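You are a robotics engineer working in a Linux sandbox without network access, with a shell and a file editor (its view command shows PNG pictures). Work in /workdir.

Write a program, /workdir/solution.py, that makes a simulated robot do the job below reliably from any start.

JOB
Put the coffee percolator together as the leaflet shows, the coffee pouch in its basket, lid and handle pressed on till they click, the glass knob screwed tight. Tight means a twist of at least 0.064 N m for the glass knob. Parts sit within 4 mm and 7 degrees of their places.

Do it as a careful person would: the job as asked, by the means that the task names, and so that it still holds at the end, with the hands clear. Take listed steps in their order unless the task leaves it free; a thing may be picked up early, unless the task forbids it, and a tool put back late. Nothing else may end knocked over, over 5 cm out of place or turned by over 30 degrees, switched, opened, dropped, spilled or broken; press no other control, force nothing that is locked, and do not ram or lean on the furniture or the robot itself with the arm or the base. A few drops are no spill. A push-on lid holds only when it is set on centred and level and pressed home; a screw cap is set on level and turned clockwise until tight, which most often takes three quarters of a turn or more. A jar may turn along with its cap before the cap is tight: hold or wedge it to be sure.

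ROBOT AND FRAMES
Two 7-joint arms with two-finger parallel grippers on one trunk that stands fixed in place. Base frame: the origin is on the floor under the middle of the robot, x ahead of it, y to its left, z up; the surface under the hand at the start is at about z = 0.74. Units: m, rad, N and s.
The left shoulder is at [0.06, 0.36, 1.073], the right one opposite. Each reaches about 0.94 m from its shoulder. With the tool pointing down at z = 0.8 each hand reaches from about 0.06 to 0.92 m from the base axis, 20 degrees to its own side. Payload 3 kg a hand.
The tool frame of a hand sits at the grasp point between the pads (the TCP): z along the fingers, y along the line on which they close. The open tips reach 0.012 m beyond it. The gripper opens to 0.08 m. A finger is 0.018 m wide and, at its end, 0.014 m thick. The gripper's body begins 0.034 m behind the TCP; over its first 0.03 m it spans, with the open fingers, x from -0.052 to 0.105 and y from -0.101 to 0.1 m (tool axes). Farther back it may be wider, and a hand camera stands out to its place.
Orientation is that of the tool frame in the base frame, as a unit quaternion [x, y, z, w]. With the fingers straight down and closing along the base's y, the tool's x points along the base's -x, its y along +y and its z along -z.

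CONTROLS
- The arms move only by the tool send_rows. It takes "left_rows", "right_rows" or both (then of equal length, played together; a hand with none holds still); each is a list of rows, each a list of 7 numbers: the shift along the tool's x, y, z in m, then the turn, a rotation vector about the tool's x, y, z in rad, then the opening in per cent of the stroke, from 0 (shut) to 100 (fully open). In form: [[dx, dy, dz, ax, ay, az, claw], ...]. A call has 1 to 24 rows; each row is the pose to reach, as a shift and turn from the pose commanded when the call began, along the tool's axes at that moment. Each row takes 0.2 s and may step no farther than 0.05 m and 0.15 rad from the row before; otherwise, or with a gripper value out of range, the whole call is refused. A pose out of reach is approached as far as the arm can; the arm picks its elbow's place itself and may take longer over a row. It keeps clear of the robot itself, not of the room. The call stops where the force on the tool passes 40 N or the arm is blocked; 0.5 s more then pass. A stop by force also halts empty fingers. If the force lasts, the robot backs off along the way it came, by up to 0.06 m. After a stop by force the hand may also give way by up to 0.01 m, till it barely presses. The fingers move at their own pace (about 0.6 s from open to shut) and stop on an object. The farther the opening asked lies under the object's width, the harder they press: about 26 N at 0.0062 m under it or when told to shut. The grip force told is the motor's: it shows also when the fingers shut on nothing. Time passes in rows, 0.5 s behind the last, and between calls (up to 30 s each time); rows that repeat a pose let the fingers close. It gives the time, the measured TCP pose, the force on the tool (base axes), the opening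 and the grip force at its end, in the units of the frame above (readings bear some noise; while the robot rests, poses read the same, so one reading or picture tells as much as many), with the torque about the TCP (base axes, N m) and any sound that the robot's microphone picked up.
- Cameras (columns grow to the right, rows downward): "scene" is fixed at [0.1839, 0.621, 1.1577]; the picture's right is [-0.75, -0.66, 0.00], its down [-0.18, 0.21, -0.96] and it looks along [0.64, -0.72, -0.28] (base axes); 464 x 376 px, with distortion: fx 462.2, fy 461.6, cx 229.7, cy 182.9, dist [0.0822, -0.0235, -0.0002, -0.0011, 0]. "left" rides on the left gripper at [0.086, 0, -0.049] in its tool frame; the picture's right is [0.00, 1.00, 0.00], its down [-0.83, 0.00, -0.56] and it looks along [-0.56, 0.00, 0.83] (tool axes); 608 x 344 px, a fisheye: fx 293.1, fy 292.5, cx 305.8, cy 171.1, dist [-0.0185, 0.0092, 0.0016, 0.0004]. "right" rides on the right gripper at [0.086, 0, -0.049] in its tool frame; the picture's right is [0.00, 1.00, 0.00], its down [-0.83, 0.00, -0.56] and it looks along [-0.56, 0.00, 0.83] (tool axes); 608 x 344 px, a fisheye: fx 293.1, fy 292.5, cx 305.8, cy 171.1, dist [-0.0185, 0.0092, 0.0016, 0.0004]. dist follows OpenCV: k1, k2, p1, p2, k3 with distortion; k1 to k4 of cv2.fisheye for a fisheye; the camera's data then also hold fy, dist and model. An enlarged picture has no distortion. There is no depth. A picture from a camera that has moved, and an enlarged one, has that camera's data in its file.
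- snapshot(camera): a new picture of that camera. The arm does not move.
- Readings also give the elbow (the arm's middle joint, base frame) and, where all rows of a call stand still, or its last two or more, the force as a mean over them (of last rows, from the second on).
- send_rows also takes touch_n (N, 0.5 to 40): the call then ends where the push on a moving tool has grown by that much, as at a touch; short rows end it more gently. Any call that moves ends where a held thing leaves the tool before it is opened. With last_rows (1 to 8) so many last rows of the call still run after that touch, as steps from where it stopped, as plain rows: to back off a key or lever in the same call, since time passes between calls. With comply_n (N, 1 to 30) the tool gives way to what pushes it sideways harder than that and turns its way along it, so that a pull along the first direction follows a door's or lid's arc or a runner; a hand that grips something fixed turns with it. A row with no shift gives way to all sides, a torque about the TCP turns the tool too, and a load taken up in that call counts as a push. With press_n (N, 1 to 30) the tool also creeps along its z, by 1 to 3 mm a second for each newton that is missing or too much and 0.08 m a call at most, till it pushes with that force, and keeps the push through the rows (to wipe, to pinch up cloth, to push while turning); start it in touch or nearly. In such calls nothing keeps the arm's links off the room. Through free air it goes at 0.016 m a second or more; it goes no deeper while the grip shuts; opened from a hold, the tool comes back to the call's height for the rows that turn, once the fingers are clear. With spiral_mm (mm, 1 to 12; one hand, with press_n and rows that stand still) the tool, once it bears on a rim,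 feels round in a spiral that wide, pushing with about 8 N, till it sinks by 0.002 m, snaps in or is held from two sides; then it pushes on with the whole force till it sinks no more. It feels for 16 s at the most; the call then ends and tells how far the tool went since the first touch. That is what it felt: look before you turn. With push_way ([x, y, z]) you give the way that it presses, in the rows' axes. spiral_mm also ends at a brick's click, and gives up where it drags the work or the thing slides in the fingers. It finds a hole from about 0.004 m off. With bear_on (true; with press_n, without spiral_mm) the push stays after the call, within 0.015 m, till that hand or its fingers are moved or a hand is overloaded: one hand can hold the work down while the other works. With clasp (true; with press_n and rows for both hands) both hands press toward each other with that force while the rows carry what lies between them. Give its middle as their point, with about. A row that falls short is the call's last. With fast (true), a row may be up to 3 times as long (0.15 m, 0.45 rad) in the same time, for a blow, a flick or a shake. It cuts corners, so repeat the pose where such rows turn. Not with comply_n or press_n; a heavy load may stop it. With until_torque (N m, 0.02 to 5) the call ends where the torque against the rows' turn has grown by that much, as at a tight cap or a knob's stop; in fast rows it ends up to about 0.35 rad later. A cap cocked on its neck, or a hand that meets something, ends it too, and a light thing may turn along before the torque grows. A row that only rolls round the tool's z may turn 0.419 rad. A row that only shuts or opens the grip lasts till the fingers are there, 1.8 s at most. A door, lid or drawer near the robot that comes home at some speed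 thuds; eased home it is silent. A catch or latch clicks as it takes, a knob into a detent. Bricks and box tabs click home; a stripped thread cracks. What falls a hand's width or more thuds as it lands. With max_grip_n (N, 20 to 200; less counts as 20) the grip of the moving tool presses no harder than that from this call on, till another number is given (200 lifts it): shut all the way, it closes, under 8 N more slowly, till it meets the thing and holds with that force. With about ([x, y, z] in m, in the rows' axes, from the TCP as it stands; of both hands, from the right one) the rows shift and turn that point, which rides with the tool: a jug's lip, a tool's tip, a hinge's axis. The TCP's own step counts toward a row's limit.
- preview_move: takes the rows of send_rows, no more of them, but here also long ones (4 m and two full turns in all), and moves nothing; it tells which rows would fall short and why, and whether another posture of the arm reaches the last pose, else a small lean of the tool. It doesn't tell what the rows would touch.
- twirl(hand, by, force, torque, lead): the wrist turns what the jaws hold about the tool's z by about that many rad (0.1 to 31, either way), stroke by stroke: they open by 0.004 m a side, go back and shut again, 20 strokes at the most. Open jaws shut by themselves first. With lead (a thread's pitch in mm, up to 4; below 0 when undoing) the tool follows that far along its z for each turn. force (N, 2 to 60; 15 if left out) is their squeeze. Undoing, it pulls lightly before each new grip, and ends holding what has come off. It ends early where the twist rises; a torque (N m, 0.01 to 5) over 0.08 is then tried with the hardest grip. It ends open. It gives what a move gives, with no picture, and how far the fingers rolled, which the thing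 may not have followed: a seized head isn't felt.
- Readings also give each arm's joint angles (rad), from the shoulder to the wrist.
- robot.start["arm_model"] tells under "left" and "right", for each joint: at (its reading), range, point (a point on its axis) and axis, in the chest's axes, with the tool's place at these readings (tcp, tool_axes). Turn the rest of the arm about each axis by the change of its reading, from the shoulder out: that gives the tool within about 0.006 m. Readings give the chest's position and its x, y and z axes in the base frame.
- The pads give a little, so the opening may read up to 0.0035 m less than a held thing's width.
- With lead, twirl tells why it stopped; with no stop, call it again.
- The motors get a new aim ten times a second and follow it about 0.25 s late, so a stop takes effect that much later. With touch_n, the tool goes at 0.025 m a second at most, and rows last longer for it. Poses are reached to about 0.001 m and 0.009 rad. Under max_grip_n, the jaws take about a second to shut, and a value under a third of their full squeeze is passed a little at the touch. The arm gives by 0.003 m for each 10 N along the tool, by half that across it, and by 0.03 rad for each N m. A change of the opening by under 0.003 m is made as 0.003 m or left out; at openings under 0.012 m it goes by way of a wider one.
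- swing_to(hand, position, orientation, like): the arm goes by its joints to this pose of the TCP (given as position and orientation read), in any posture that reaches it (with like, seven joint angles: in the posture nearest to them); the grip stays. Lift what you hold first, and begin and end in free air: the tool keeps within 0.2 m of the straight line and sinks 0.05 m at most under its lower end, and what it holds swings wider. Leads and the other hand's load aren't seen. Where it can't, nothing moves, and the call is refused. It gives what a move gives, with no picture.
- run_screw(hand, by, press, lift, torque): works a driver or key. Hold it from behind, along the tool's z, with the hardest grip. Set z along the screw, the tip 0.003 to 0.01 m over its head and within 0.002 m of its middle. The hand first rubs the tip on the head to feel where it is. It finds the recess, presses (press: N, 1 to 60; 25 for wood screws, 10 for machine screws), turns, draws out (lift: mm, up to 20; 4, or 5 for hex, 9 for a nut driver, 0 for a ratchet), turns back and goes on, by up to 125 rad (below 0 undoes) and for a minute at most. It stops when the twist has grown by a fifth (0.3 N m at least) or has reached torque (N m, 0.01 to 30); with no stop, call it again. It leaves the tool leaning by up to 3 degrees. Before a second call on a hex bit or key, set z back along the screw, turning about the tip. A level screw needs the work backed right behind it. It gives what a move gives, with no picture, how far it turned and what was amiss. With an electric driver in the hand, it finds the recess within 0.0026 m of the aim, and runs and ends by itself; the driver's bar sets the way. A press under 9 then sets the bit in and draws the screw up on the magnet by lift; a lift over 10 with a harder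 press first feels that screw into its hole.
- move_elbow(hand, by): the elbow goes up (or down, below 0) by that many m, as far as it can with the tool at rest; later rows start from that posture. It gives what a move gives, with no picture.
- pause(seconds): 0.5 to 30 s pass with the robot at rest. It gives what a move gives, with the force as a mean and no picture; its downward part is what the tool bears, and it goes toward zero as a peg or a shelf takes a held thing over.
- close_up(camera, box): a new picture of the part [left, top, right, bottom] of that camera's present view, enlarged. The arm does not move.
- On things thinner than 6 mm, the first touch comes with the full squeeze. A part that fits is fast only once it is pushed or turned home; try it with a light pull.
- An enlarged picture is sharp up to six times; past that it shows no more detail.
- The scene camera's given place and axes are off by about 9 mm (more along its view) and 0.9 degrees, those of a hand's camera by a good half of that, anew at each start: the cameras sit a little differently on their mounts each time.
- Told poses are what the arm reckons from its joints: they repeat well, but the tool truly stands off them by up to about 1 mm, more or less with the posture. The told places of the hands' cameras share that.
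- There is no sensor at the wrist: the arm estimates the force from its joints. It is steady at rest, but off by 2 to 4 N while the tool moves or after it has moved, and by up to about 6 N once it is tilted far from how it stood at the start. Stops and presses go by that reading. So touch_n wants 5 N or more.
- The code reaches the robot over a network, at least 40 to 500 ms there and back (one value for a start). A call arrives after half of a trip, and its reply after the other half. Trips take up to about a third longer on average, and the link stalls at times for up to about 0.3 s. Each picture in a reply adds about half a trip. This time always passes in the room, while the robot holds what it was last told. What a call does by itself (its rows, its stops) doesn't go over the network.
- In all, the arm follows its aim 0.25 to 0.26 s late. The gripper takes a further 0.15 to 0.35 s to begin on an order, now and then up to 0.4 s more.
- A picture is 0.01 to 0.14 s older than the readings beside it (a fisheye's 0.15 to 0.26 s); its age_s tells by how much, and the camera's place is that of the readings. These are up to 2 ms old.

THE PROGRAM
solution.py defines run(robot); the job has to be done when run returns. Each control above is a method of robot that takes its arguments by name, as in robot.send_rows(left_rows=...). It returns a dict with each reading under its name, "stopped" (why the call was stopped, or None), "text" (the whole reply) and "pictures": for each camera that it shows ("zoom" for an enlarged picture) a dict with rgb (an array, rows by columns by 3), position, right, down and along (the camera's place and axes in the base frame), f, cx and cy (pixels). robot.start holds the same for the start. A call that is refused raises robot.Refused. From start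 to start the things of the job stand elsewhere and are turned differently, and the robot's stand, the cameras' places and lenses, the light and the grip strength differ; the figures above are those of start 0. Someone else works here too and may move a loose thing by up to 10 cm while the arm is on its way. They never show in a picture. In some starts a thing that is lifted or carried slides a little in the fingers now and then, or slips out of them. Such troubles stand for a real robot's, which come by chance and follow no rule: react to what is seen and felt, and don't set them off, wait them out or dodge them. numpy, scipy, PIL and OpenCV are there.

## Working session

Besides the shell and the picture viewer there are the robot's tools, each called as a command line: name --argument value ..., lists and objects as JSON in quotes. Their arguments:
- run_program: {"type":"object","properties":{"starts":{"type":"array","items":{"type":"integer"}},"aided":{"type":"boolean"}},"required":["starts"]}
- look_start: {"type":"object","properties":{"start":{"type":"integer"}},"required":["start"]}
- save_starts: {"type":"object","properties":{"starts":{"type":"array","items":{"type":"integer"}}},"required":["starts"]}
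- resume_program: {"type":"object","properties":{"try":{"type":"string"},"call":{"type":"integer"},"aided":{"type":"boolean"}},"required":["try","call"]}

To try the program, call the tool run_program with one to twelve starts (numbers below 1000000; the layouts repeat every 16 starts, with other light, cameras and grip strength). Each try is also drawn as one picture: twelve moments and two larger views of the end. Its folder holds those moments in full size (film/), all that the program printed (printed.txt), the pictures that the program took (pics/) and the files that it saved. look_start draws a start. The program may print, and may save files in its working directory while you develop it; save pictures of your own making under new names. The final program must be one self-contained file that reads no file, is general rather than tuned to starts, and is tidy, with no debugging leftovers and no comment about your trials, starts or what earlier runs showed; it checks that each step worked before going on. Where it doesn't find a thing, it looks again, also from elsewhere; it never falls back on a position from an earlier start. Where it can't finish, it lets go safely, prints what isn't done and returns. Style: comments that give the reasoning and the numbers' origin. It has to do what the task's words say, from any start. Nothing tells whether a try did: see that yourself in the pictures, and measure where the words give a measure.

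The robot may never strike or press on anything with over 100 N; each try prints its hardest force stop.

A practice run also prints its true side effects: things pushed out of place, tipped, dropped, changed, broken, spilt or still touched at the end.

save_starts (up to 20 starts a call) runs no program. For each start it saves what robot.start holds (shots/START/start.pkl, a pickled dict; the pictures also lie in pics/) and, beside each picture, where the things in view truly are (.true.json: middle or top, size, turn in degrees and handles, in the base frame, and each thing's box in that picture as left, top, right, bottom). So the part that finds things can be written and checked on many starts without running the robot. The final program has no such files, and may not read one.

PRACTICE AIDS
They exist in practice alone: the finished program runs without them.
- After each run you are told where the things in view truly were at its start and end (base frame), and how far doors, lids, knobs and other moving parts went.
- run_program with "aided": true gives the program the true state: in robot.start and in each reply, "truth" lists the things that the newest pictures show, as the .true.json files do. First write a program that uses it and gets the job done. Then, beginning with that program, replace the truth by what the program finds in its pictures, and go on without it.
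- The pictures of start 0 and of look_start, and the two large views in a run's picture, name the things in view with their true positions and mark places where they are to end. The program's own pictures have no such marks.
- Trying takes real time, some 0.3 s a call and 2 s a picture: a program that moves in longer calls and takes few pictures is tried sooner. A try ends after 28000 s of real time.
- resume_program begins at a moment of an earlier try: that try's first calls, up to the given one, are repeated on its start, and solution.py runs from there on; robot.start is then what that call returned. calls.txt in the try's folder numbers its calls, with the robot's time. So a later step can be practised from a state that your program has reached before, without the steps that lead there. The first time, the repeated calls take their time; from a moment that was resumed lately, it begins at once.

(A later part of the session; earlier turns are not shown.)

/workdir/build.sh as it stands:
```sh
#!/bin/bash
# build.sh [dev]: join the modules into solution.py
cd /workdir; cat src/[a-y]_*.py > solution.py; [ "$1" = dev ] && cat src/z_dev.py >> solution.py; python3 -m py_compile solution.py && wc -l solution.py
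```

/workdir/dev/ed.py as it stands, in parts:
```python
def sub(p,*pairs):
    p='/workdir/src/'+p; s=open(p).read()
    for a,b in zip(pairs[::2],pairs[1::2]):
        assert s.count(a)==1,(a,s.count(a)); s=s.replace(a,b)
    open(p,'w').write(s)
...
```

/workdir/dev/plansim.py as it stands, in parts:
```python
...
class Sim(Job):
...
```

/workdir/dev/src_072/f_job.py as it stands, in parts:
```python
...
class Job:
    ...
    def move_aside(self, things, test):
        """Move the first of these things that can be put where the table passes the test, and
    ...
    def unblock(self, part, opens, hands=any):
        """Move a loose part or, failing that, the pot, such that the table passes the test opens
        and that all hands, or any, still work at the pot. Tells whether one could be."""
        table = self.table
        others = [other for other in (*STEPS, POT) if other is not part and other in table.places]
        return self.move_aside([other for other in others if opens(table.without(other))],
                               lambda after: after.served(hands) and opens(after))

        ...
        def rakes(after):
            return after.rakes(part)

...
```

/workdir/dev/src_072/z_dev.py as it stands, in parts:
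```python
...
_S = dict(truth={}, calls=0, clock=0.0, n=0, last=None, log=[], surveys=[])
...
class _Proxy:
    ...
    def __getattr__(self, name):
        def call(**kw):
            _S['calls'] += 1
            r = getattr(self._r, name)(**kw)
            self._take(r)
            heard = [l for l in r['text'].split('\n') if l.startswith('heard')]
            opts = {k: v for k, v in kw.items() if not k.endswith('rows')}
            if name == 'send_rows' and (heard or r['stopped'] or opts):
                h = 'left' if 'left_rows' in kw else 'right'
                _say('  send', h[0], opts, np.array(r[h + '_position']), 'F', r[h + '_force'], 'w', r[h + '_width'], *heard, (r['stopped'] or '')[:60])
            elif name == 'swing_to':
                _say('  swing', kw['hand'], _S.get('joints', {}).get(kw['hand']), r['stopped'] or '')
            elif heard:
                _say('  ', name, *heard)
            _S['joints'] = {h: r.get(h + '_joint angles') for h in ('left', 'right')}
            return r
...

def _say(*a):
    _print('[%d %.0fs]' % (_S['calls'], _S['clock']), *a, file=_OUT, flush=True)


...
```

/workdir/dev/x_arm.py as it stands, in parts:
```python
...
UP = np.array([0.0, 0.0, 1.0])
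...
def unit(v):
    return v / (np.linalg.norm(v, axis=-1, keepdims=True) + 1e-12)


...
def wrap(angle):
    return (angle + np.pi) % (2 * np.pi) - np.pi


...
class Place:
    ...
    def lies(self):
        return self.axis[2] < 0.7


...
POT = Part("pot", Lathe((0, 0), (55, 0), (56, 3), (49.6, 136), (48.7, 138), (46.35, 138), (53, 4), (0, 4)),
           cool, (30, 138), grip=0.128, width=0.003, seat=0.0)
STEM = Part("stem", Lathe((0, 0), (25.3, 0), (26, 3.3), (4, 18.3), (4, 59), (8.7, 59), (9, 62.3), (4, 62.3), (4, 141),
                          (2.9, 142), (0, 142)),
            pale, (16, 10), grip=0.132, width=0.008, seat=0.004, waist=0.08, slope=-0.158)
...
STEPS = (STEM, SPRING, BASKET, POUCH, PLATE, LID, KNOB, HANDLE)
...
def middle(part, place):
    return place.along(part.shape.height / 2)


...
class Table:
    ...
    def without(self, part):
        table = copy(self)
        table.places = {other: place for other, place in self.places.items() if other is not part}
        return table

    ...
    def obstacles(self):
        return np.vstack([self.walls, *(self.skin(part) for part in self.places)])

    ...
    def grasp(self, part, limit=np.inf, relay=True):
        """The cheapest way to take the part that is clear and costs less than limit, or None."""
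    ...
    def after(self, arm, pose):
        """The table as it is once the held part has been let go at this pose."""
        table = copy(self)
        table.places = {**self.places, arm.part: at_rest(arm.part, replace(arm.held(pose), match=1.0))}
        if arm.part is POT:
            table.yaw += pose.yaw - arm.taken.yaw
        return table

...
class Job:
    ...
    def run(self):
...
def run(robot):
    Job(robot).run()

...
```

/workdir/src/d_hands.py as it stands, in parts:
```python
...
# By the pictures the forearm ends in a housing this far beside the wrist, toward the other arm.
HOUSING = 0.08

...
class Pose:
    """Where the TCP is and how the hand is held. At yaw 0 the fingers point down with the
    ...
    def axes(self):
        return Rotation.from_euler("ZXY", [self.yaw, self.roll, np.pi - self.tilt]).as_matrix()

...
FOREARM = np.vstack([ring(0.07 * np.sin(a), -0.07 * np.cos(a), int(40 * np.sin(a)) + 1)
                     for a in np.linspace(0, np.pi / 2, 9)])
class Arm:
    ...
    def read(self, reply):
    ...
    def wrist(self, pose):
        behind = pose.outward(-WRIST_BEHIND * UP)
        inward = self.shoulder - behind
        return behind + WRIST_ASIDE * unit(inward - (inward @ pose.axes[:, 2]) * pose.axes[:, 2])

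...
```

```bash
cd /workdir && cp dev/solution_072.py solution.py; (python3 dev/plansim.py 0 32 plain > /tmp/ps/new_plain.txt 2>&1 & python3 dev/plansim.py 0 32 worker > /tmp/ps/new_worker.txt 2>&1; wait); for f in old_plain new_plain old_worker new_worker; do echo $f $(grep -c " OK " /tmp/ps/$f.txt) picks $(awk '$2=="OK"{s+=$3}END{print s}' /tmp/ps/$f.txt) hits $(grep -c HIT /tmp/ps/$f.txt); done; cut -c1-230 /tmp/ps/new_plain.txt | head -16; grep -h "FAIL\|HIT\|Trouble" /tmp/ps/*.txt | cut -c1-400
```

```text
old_plain 32 picks 328 hits 0
new_plain 32 picks 328 hits 0
old_worker 32 picks 336 hits 0
new_worker 32 picks 338 hits 0
0 OK 11 2s bas:l*10 ->bas(0.65,0.10) pou:l*11 ->pou(0.67,0.26) han:r*14 ->han(0.78,-0.16) ste:l0 spr:l3 bas:l1 pou:l0 pla:r0 lid:r0 kno:r0 han:r1
1 OK 11 2s pot:r1 ->pot(0.70,-0.03) pou:l*8 ->pou(0.81,0.20) lid:r*9 ->lid(0.82,-0.39) ste:r0 spr:l1 bas:l0 pou:l1 pla:r0 lid:r1 kno:r0 han:r0
2 OK 11 34s pot:r1 ->pot(0.65,-0.49) spr:r*13 ->spr(0.77,-0.04) pot:r1 ->pot(0.61,-0.10) ste:l0 spr:r2 bas:l0 pou:l0 pla:r0 lid:r0 kno:r1 han:r0
3 OK 11 4s pot:l1 ->pot(0.70,-0.03) kno:r*9 ->kno(0.82,-0.36) ste:l0 spr:l*9 ->spr(0.60,0.04) spr:l1 bas:l0 pou:l0 pla:r1 lid:r0 kno:r1 han:r0
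4 OK 11 4s pot:r0 ->pot(0.61,0.08) ste:l*9 ->ste(0.77,0.03) ste:l1 spr:l0 bas:l1 pou:r*9 ->pou(0.67,-0.04) pou:r0 pla:r0 lid:r0 kno:r0 han:r0
5 OK 10 2s pot:r1 ->pot(0.63,0.06) spr:l*12 ->spr(0.81,0.21) ste:l0 spr:l1 bas:l0 pou:l1 pla:r0 lid:r0 kno:r0 han:r0
6 OK 9 1s han:r*9 ->han(0.81,-0.37) ste:r2 spr:l4 bas:l0 pou:l0 pla:r0 lid:r0 kno:r0 han:r1
7 OK 13 8s pot:r1 ->pot(0.70,-0.03) ste:l*8 ->ste(0.81,0.15) ste:l1 bas:l0 ->bas(0.69,0.21) spr:l*12 ->spr(0.61,0.16) spr:l1 bas:l0 pou:l0 pla:r0 lid:r0 kno:r0 han:l*10 ->han(0.60,-0.15) han:r0
8 OK 9 1s spr:r2 ->spr(0.79,-0.16) ste:l0 spr:r1 bas:l0 pou:l2 pla:r0 lid:r0 kno:l0 han:r0
9 OK 9 2s pot:l1 ->pot(0.61,0.16) ste:r1 spr:l1 bas:l0 pou:r0 pla:l0 lid:r0 kno:r0 han:r1
10 OK 9 1s pot:r1 ->pot(0.61,-0.16) ste:l0 spr:l0 bas:l0 pou:l0 pla:r0 lid:r0 kno:r0 han:r2
11 OK 11 2s pot:r0 ->pot(0.61,-0.06) kno:r*8 ->kno(0.82,-0.42) ste:l*10 ->ste(0.77,0.03) ste:l1 spr:r4 bas:l0 pou:l0 pla:r0 lid:r0 kno:r1 han:r0
12 OK 8 1s ste:l0 spr:l0 bas:l0 pou:l0 pla:r0 lid:r0 kno:r1 han:r0
13 OK 10 2s pot:r0 ->pot(0.66,0.01) pou:l*13 ->pou(0.81,0.21) ste:l0 spr:l0 bas:l0 pou:l1 pla:r0 lid:r0 kno:r0 han:r0
14 OK 9 1s pot:r1 ->pot(0.65,0.01) ste:l0 spr:l2 bas:l0 pou:l1 pla:r0 lid:r1 kno:r0 han:r0
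15 OK 12 7s pot:r1 ->pot(0.61,-0.16) han:r*15 ->han(0.79,-0.18) ste:l2 spr:r0 bas:l0 pou:l0 pla:r1 lid:r1 kno:r*9 ->kno(0.73,-0.04) kno:r1 han:r*12 ->han(0.70,0.02) han:r1
```

```bash
cd /workdir && python3 - <<'EOF'
exec(open('/workdir/dev/ed.py').read())
sub('z_dev.py','''            _S['joints'] = {h''','''            for l in r['text'].split('\\n'):
                if 'leant' in l or 'hardest press' in l and l != _S.get('press'):
                    _say('  CONTACT', l)
                if 'hardest press' in l:
                    _S['press'] = l
            if name == 'send_rows':
                _forearm(self.start, r, 'left' if 'left_rows' in kw else 'right')
            _S['joints'] = {h''',
'''def _say(*a):''','''def _forearm(start, r, h):
    m = start['arm_model'][h]; P = np.array(m['point'], float); A = np.array(m['axis'], float)
    for i, (a, b) in enumerate(zip(m['at'][:6], r[h + '_joint angles'])):
        R = Rotation.from_rotvec(unit(A[i]) * (b - a)); P[i + 1:] = P[i] + R.apply(P[i + 1:] - P[i]); A[i + 1:] = R.apply(A[i + 1:])
    w = P[5] + [0, 0, 1.073]; side = 1 if h == 'left' else -1
    back = unit(np.array([0.06, 0.36 * side, 1.073]) - w); inner = A[5] * np.sign(A[5] @ np.cross(back, -UP) * side)
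    up = A[4] * np.sign(A[4] @ back); t = _S['job'].table
    if w[2] > 1.08 or POT not in t.places:
        return
    O = t.obstacles(); O = O[O[:, 2] > 0.8]
    balls = [(w + s * inner, .055) for s in (0, .04, .08)] + [(w + .08 * inner + s * up, .048) for s in (.05, .1, .15)] + [(w + s * up, .06) for s in (.2, .26, .32)]
    d = min(np.linalg.norm(O - c, axis=1).min() - rad for c, rad in balls)
    arm = getattr(_S['job'], h); pose = arm.pose; keep = arm.pose, arm.width
    yaw, roll, pitch = Rotation.from_quat(r[h + '_orientation']).as_euler('ZXY')
    pose = Pose(np.array(r[h + '_position']), yaw, wrap(np.pi - pitch), roll); mw = arm.wrist(pose)
    mh = mw + HOUSING * side * unit(np.cross(unit(arm.shoulder - mw), pose.axes[:, 2])); e = w + .08 * inner - mh
    if d < 0.02 or e[2] < -0.015:
        _say('  FOREARM', h, 'clear %.0f' % (d * 1e3), 'housing off', np.round(e * 1e3), 'tilt %.0f' % np.degrees(pose.tilt), pose.position)


def _say(*a):''')
EOF
(timeout 560 python3 dev/plansim.py 0 48 slip > /tmp/ps/new_slip.txt 2>&1 & timeout 560 python3 dev/plansim.py 0 48 random > /tmp/ps/new_random.txt 2>&1; wait); for f in new_slip new_random; do echo $f $(wc -l < /tmp/ps/$f.txt) $(grep -c " OK " /tmp/ps/$f.txt) hits $(grep -c HIT /tmp/ps/$f.txt); done; grep -h "FAIL\|HIT\|Trouble" /tmp/ps/new_slip.txt /tmp/ps/new_random.txt | cut -c1-420
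```

```text
new_slip 48 47 hits 0
new_random 48 48 hits 0
32 FAIL Not fitted: spring, basket, pouch, plate, lid, knob, handle. 5 17s bas:l*10 ->bas(0.65,0.10) pou:l*11 ->pou(0.67,0.26) han:r*14 ->han(0.78,-0.16) ste:l0 spr:l3 SLIP spr(0.71,0.06)L-150 Trouble: no hand gets at the spring.
```

```bash
cd /workdir && sed -i 's/^HOUSING = 0.08/HOUSING = 0.0/' src/d_hands.py && python3 dev/plansim.py 32 33 slip | cut -c1-400; sed -i 's/^HOUSING = 0.0$/HOUSING = 0.08/' src/d_hands.py; grep -n "^HOUSING" src/d_hands.py; sed -n '/def move_aside/,/def put_lid/p' src/f_job.py | sed -n 1,150p
```

```text
32 FAIL Not fitted: spring, basket, pouch, plate, lid, knob, handle. 5 17s bas:l*10 ->bas(0.65,0.10) pou:l*9 ->pou(0.82,0.26) han:r*12 ->han(0.81,-0.15) ste:l0 spr:l3 SLIP spr(0.71,0.06)L-150 Trouble: no hand gets at the spring.
18:HOUSING = 0.08
    def move_aside(self, things, test):
        """Move the first of these things that can be put where the table passes the test, and
        leave as much room round the pot as there is. Tells whether one could be."""
        table = self.table
        for thing in things:
            def passes(after):
                return test(after) and after.grasp(thing)

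            if table.movable(thing, passes):
                arm = self.pick(thing).arm
                self.set_down(arm, arm.taken, BETWEEN if thing is POT else arm.taken.position,
                              *(lambda after, room=room: after.room() > room and passes(after) for room in ROOMS))
                return True
        return False

    def rake(self, part):
        """Draw the part in with the stem's foot, slowly, so that it neither tips nor rolls away."""
        table, arm = self.table, self.pick(STEM, relay=False).arm

        def plan():
            stroke = table.stroke(arm, part)
            if not stroke:
                raise Mishap(f"the stem doesn't get behind the {part.name}")
            return stroke

        self.go(arm, plan()[0])
        self.find(arm, part)
        self.measure_load(arm)
        start, end = plan()
        arm.settle(replace(start, position=at_height(start.position, arm.pose.position[2])), MM)
        self.descend(arm, start.position[2])
        arm.follow([end], 4 * MM)
        table.places[part] = table.places[part].moved(end.position - start.position)
        arm.rise(0.07)
        self.set_down(arm, arm.taken, arm.taken.position, lambda after: after.grasp(STEM))

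    def unblock(self, part, opens, hands=any):
        """Move a loose part or, failing that, the pot, such that the table passes the test opens
        and that all hands, or any, still work at the pot. Tells whether one could be."""
        table = self.table
        others = [other for other in (*STEPS, POT) if other is not part and other in table.places]
        return self.move_aside([other for other in others if opens(table.without(other))],
                               lambda after: after.served(hands) and opens(after))

    def make_room(self, part):
        """For a part that no hand gets at: move what keeps the hands from it. If it is too far
        off for them, rake it in, or move what keeps the rake from it, or bring the stem over to
        the hand that is near enough."""
        table = self.table

        def rakes(after):
            return after.rakes(part)

        if not any(self.unblock(part, lambda after: after.grasp(part, limit), hands)
                   for hands, limit in ((all, 2 * RELAY), (all, np.inf), (any, np.inf))):
            strokes = STEM in table.places and any(table.stroke(arm, part) for arm in self.arms)
            if rakes(table):
                self.rake(part)
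            elif not (self.unblock(part, rakes) or strokes and self.move_aside([STEM], rakes)):
                table.duds.append((part, table.places[part]))
                raise Mishap(f"no hand gets at the {part.name}")
        self.search(part)

    def place_pot(self):
        """Bring the pot to where both hands work at it, if need be after clearing the parts from
        there. Tells whether it was moved."""
        while not self.table.served():
            if self.move_aside([POT], Table.served):
                return True
            crowd = self.table.crowd()
            if not self.move_aside(crowd, lambda after: len(after.crowd()) < len(crowd)):
                break
        return False

    def clear_sweep(self):
        """The pot turns with the knob, and its bracket would catch a handle that lies within
        0.12 m of its axis. Tells whether something was moved."""
        return (self.table.without(KNOB).room() < 0.12
                and self.move_aside([HANDLE, POT], lambda after: after.served() and after.without(KNOB).room() > 0.13))

    def relay(self, grasp, *fallbacks):
        """Set the held part down such that it can go on to the pot: within reach, and standing
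        or, if it is the handle, lying. Where there is no such spot, one that passes a fallback
        test will do."""
        arm, part, model = grasp.arm, grasp.arm.part, grasp.arm.taken
        if part is HANDLE and not arm.held().lies():
            model = replace(model, tilt=-1.1)  # so steep that it lies down when it is let go
        elif grasp.direct and part is not HANDLE and arm.held().lies():
            model = arm.upright(model.position, model.yaw)
        tests = [lambda after, limit=limit: after.grasp(part, limit, relay=False) for limit in LIMITS]
        self.set_down(arm, model, grasp.pose.position, *tests, *fallbacks)

    def draw_in(self, part):
        """Bring a far part within easy reach."""
        if self.place_pot():
            self.search(part)
        if part in self.table.outliers():
            self.relay(self.pick(part), lambda after: part not in after.outliers() and after.grasp(part),
                       lambda after: True)

    def fetch(self, part):
        """Get the part into a hand that can fit it. One that is far off or hemmed in is first
        taken with a leaning hand and set down within reach; one that has fallen is stood up."""
        for moves in range(5):
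            grasp = self.pick(part, relay=moves < 2)
            if grasp.direct and grasp.arm.held().lies() == (part is HANDLE):
                return grasp.arm
            self.relay(grasp)
        raise Mishap(f"the {part.name} doesn't come within reach")

    def regrip(self, arm, part, place, yaw):
        """Take hold of a part that is on the pot: the handle with a level hand."""
        pose = Pose(place.along(part.grip), yaw, -np.pi / 2 if part is HANDLE else 0.0)
        before = pose.moved(-0.04 * pose.axes[:, 2])
        self.go(arm, before)
        arm.set_jaws(gape(part.width))
        arm.settle(before, 0.8 * MM)
        arm.send(arm.pose.way_to(pose, 4 * MM), touch_n=8)
        arm.grip(part, place, part.shape.surface(place), part.width)

    # -- fitting

    def aim(self, arm):
        """Measure the held part and what it goes onto from one pose, and give the point for its
        foot. Whatever error the camera has left is then the same for both."""
        part, table = arm.part, self.table
        # Held 35 mm off the pot's axis, the widest part just leaves the stem's tip in sight. That
        # is on the side that it comes from: nothing is carried across the open pot.
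        side = bearing(arm.taken.position - table.places[POT].foot)
        yaw = self.yaw_at_pot(arm, side, spare=5 if part is KNOB else 0)
        top = table.skin(POT)[:, 2].max()
        self.go(arm, arm.upright(at_height(table.places[POT].foot, top + 0.027) + 0.035 * heading(yaw), yaw))
        arm.rest()
        self.measure_load(arm)
        screens = [part.shape.screen(arm.held())]
        pot = self.find_pot(arm.look(table.places[POT].foot + RIM, 0.012), screens)
        if part in (STEM, LID, KNOB):
            return pot.along(part.seat)
        stem = Place(pot.along(STEM.seat), UP)
        view = arm.look(np.array([stem.along(STEM.shape.height - k) for k in (0, 0.015)]), 0.01)
        stem = locate([view], STEM.shape, stem, (4 * MM, 4 * MM, 0), screens=[below(stem.foot[2] + 0.125), *screens])
        if stem.match < SEEN:
            raise Mishap("the stem doesn't stand in the middle of the pot")
        return stem.along(part.seat - STEM.seat)

    def lower(self, arm, seat, entry, end, step=3 * MM):
        """Bring the held part's foot exactly over the seat, just over the height at which it
        enters, and feel down to the end. Gives how high over the seat it stopped."""
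        yaw = arm.pose.yaw
        arm.follow([arm.upright(at_height(seat, max(arm.held().foot[2], seat[2] + entry + 0.012)), yaw)], 0.01)
```

```bash
cd /workdir && cat > /tmp/t.py <<'EOF'
import sys
src=open('/workdir/dev/plansim.py').read().split("if __name__")[0]; exec(src)
import builtins
j=Sim(int(sys.argv[1]),sys.argv[2]); print=lambda t: None; j.run(); t=j.table; P=builtins.print
for p,q in t.places.items(): P(p.name,middle(p,q),q.lies())
P('yaw',np.degrees(t.yaw)); part=[p for p in STEPS if p not in t.fitted][0]
from itertools import combinations
O=[p for p in t.places if p is not part]
P('single',[o.name for o in O if t.without(o).grasp(part)])
P('pairs',[(a.name,b.name) for a,b in combinations(O,2) if t.without(a).without(b).grasp(part)])
P('graspable',[o.name for o in O if t.grasp(o)])
EOF
python3 /tmp/t.py 32 slip
```

```text
pot [ 0.6814 -0.0196  0.809 ] False
plate [ 0.619 -0.358  0.748] False
lid [ 0.758 -0.317  0.756] False
knob [ 0.704  -0.452   0.7565] False
basket [0.645 0.105 0.76 ] False
pouch [0.675 0.255 0.753] False
handle [ 0.78   -0.165   0.7528] True
spring [0.7057 0.0631 0.7475] True
yaw 46.0
single []
pairs [('pot', 'basket')]
graspable ['pot', 'plate', 'lid', 'knob', 'basket', 'pouch', 'handle']
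```

```bash
cd /workdir && python3 - <<'EOF'
exec(open('/workdir/dev/ed.py').read())
sub('f_job.py','''        the hand that is near enough."""
''','''        the hand that is near enough. If it is caught between the pot and another part, move that
        part now and the pot the next time round."""
''','''            return after.rakes(part)

''','''            return after.rakes(part)

        def free_but_for_pot(after):
            return part is POT or after.without(POT).grasp(part)

''','''            elif not (self.unblock(part, rakes) or strokes and self.move_aside([STEM], rakes)):
''','''            elif not (self.unblock(part, rakes) or strokes and self.move_aside([STEM], rakes)
                      or not free_but_for_pot(table) and self.unblock(part, free_but_for_pot)):
''')
EOF
python3 dev/plansim.py 32 33 slip | cut -c1-400
(timeout 500 python3 dev/plansim.py 48 128 slip > /tmp/ps/new_slip2.txt 2>&1 & timeout 500 python3 dev/plansim.py 0 32 far > /tmp/ps/new_far.txt 2>&1; wait); for f in new_slip2 new_far; do echo $f $(wc -l < /tmp/ps/$f.txt) $(grep -c " OK " /tmp/ps/$f.txt) hits $(grep -c HIT /tmp/ps/$f.txt); done; grep -h "FAIL\|HIT\|Trouble" /tmp/ps/new_slip2.txt /tmp/ps/new_far.txt | cut -c1-420
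```

```text
32 OK 19 17s bas:l*10 ->bas(0.65,0.10) pou:l*11 ->pou(0.67,0.26) han:r*14 ->han(0.78,-0.16) ste:l0 spr:l3 SLIP spr(0.71,0.06)L-150 bas:l1 ->bas(0.65,0.12) pot:l0 ->pot(0.61,-0.09) spr:l*24 ->spr(0.81,0.18) spr:l1 ->spr(0.57,0.18) spr:l1 bas:l0 pou:l0 pla:r0 lid:r0 kno:r0 han:r*9 ->han(0.78,-0.21) han:r1 SLIP han(0.67,-0.16) han:r*10 ->han(0.66,-0.22) han:r0
new_slip2 80 80 hits 0
new_far 32 26 hits 0
5 FAIL Not fitted: spring, basket, pouch, plate, lid, knob, handle. 2 27s pot:r1 ->pot(0.63,0.06) MOVED spr(0.885,0.059)d0.878 ste:l0 Trouble: no hand gets at the spring.
8 FAIL Not fitted: spring, basket, pouch, plate, lid, knob, handle. 1 25s MOVED spr(0.894,-0.085)d0.878 ste:l0 Trouble: no hand gets at the spring.
13 FAIL Not fitted: pouch, plate, lid, knob, handle. 4 21s pot:r0 ->pot(0.66,0.01) MOVED pou(0.896,0.065)d0.886 ste:l0 spr:l0 bas:l0 Trouble: no hand gets at the pouch.
16 FAIL Not fitted: handle. 11 42s MOVED bas(0.885,0.062)d0.877 pot:l0 ->pot(0.65,-0.10) bas:l*11 ->bas(0.78,0.07) MOVED pou(0.86,0.18) ste:l0 ->ste(0.72,0.21) pou:l*12 ->pou(0.79,0.24) MOVED han(0.898,0.009)d0.909 ste:l0 spr:l1 bas:l1 pou:l0 pla:r0 lid:r0 kno:r0 Trouble: no hand gets at the handle.
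21 FAIL Not fitted: spring, basket, pouch, plate, lid, knob, handle. 2 29s pot:r1 ->pot(0.63,0.06) MOVED spr(0.872,0.018)d0.881 ste:l0 Trouble: no hand gets at the spring.
24 FAIL Not fitted: spring, basket, pouch, plate, lid, knob, handle. 1 26s MOVED spr(0.904,-0.105)d0.882 ste:l0 Trouble: no hand gets at the spring.
```

```bash
cd /workdir && sed -i 's/^HOUSING = 0.08/HOUSING = 0.0/' src/d_hands.py; (timeout 500 python3 dev/plansim.py 0 16 far > /tmp/ps/old_far1.txt 2>&1 & timeout 500 python3 dev/plansim.py 16 32 far > /tmp/ps/old_far2.txt 2>&1 & sleep 10; sed -i 's/^HOUSING = 0.0$/HOUSING = 0.08/' src/d_hands.py; wait); grep -n "^HOUSING" src/d_hands.py; cat /tmp/ps/old_far?.txt | grep -c " OK "; grep -h "FAIL" /tmp/ps/old_far?.txt | cut -c1-260
```

```text
18:HOUSING = 0.08
26
5 FAIL Not fitted: spring, basket, pouch, plate, lid, knob, handle. 2 26s pot:r1 ->pot(0.63,0.06) MOVED spr(0.885,0.059)d0.878 ste:l0 Trouble: no hand gets at the spring.
8 FAIL Not fitted: spring, basket, pouch, plate, lid, knob, handle. 1 27s MOVED spr(0.894,-0.085)d0.878 ste:l0 Trouble: no hand gets at the spring.
13 FAIL Not fitted: pouch, plate, lid, knob, handle. 4 23s pot:r0 ->pot(0.66,0.01) MOVED pou(0.896,0.065)d0.886 ste:l0 spr:l0 bas:l0 Trouble: no hand gets at the pouch.
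16 FAIL Not fitted: handle. 10 39s MOVED bas(0.885,0.062)d0.877 bas:l*12 ->bas(0.65,0.10) MOVED pou(0.86,0.18) ste:l0 ->ste(0.72,0.21) pou:l*12 ->pou(0.82,0.26) MOVED han(0.898,0.009)d0.909 ste:l0 spr:l3 bas:l1 pou:l1 pla:r0 lid:r0 kno:r0 Trouble: no hand gets
21 FAIL Not fitted: spring, basket, pouch, plate, lid, knob, handle. 2 28s pot:r1 ->pot(0.63,0.06) MOVED spr(0.872,0.018)d0.881 ste:l0 Trouble: no hand gets at the spring.
24 FAIL Not fitted: spring, basket, pouch, plate, lid, knob, handle. 1 26s MOVED spr(0.904,-0.105)d0.882 ste:l0 Trouble: no hand gets at the spring.
```

```bash
cd /workdir && ./build.sh dev
```

```text
2044 solution.py
```

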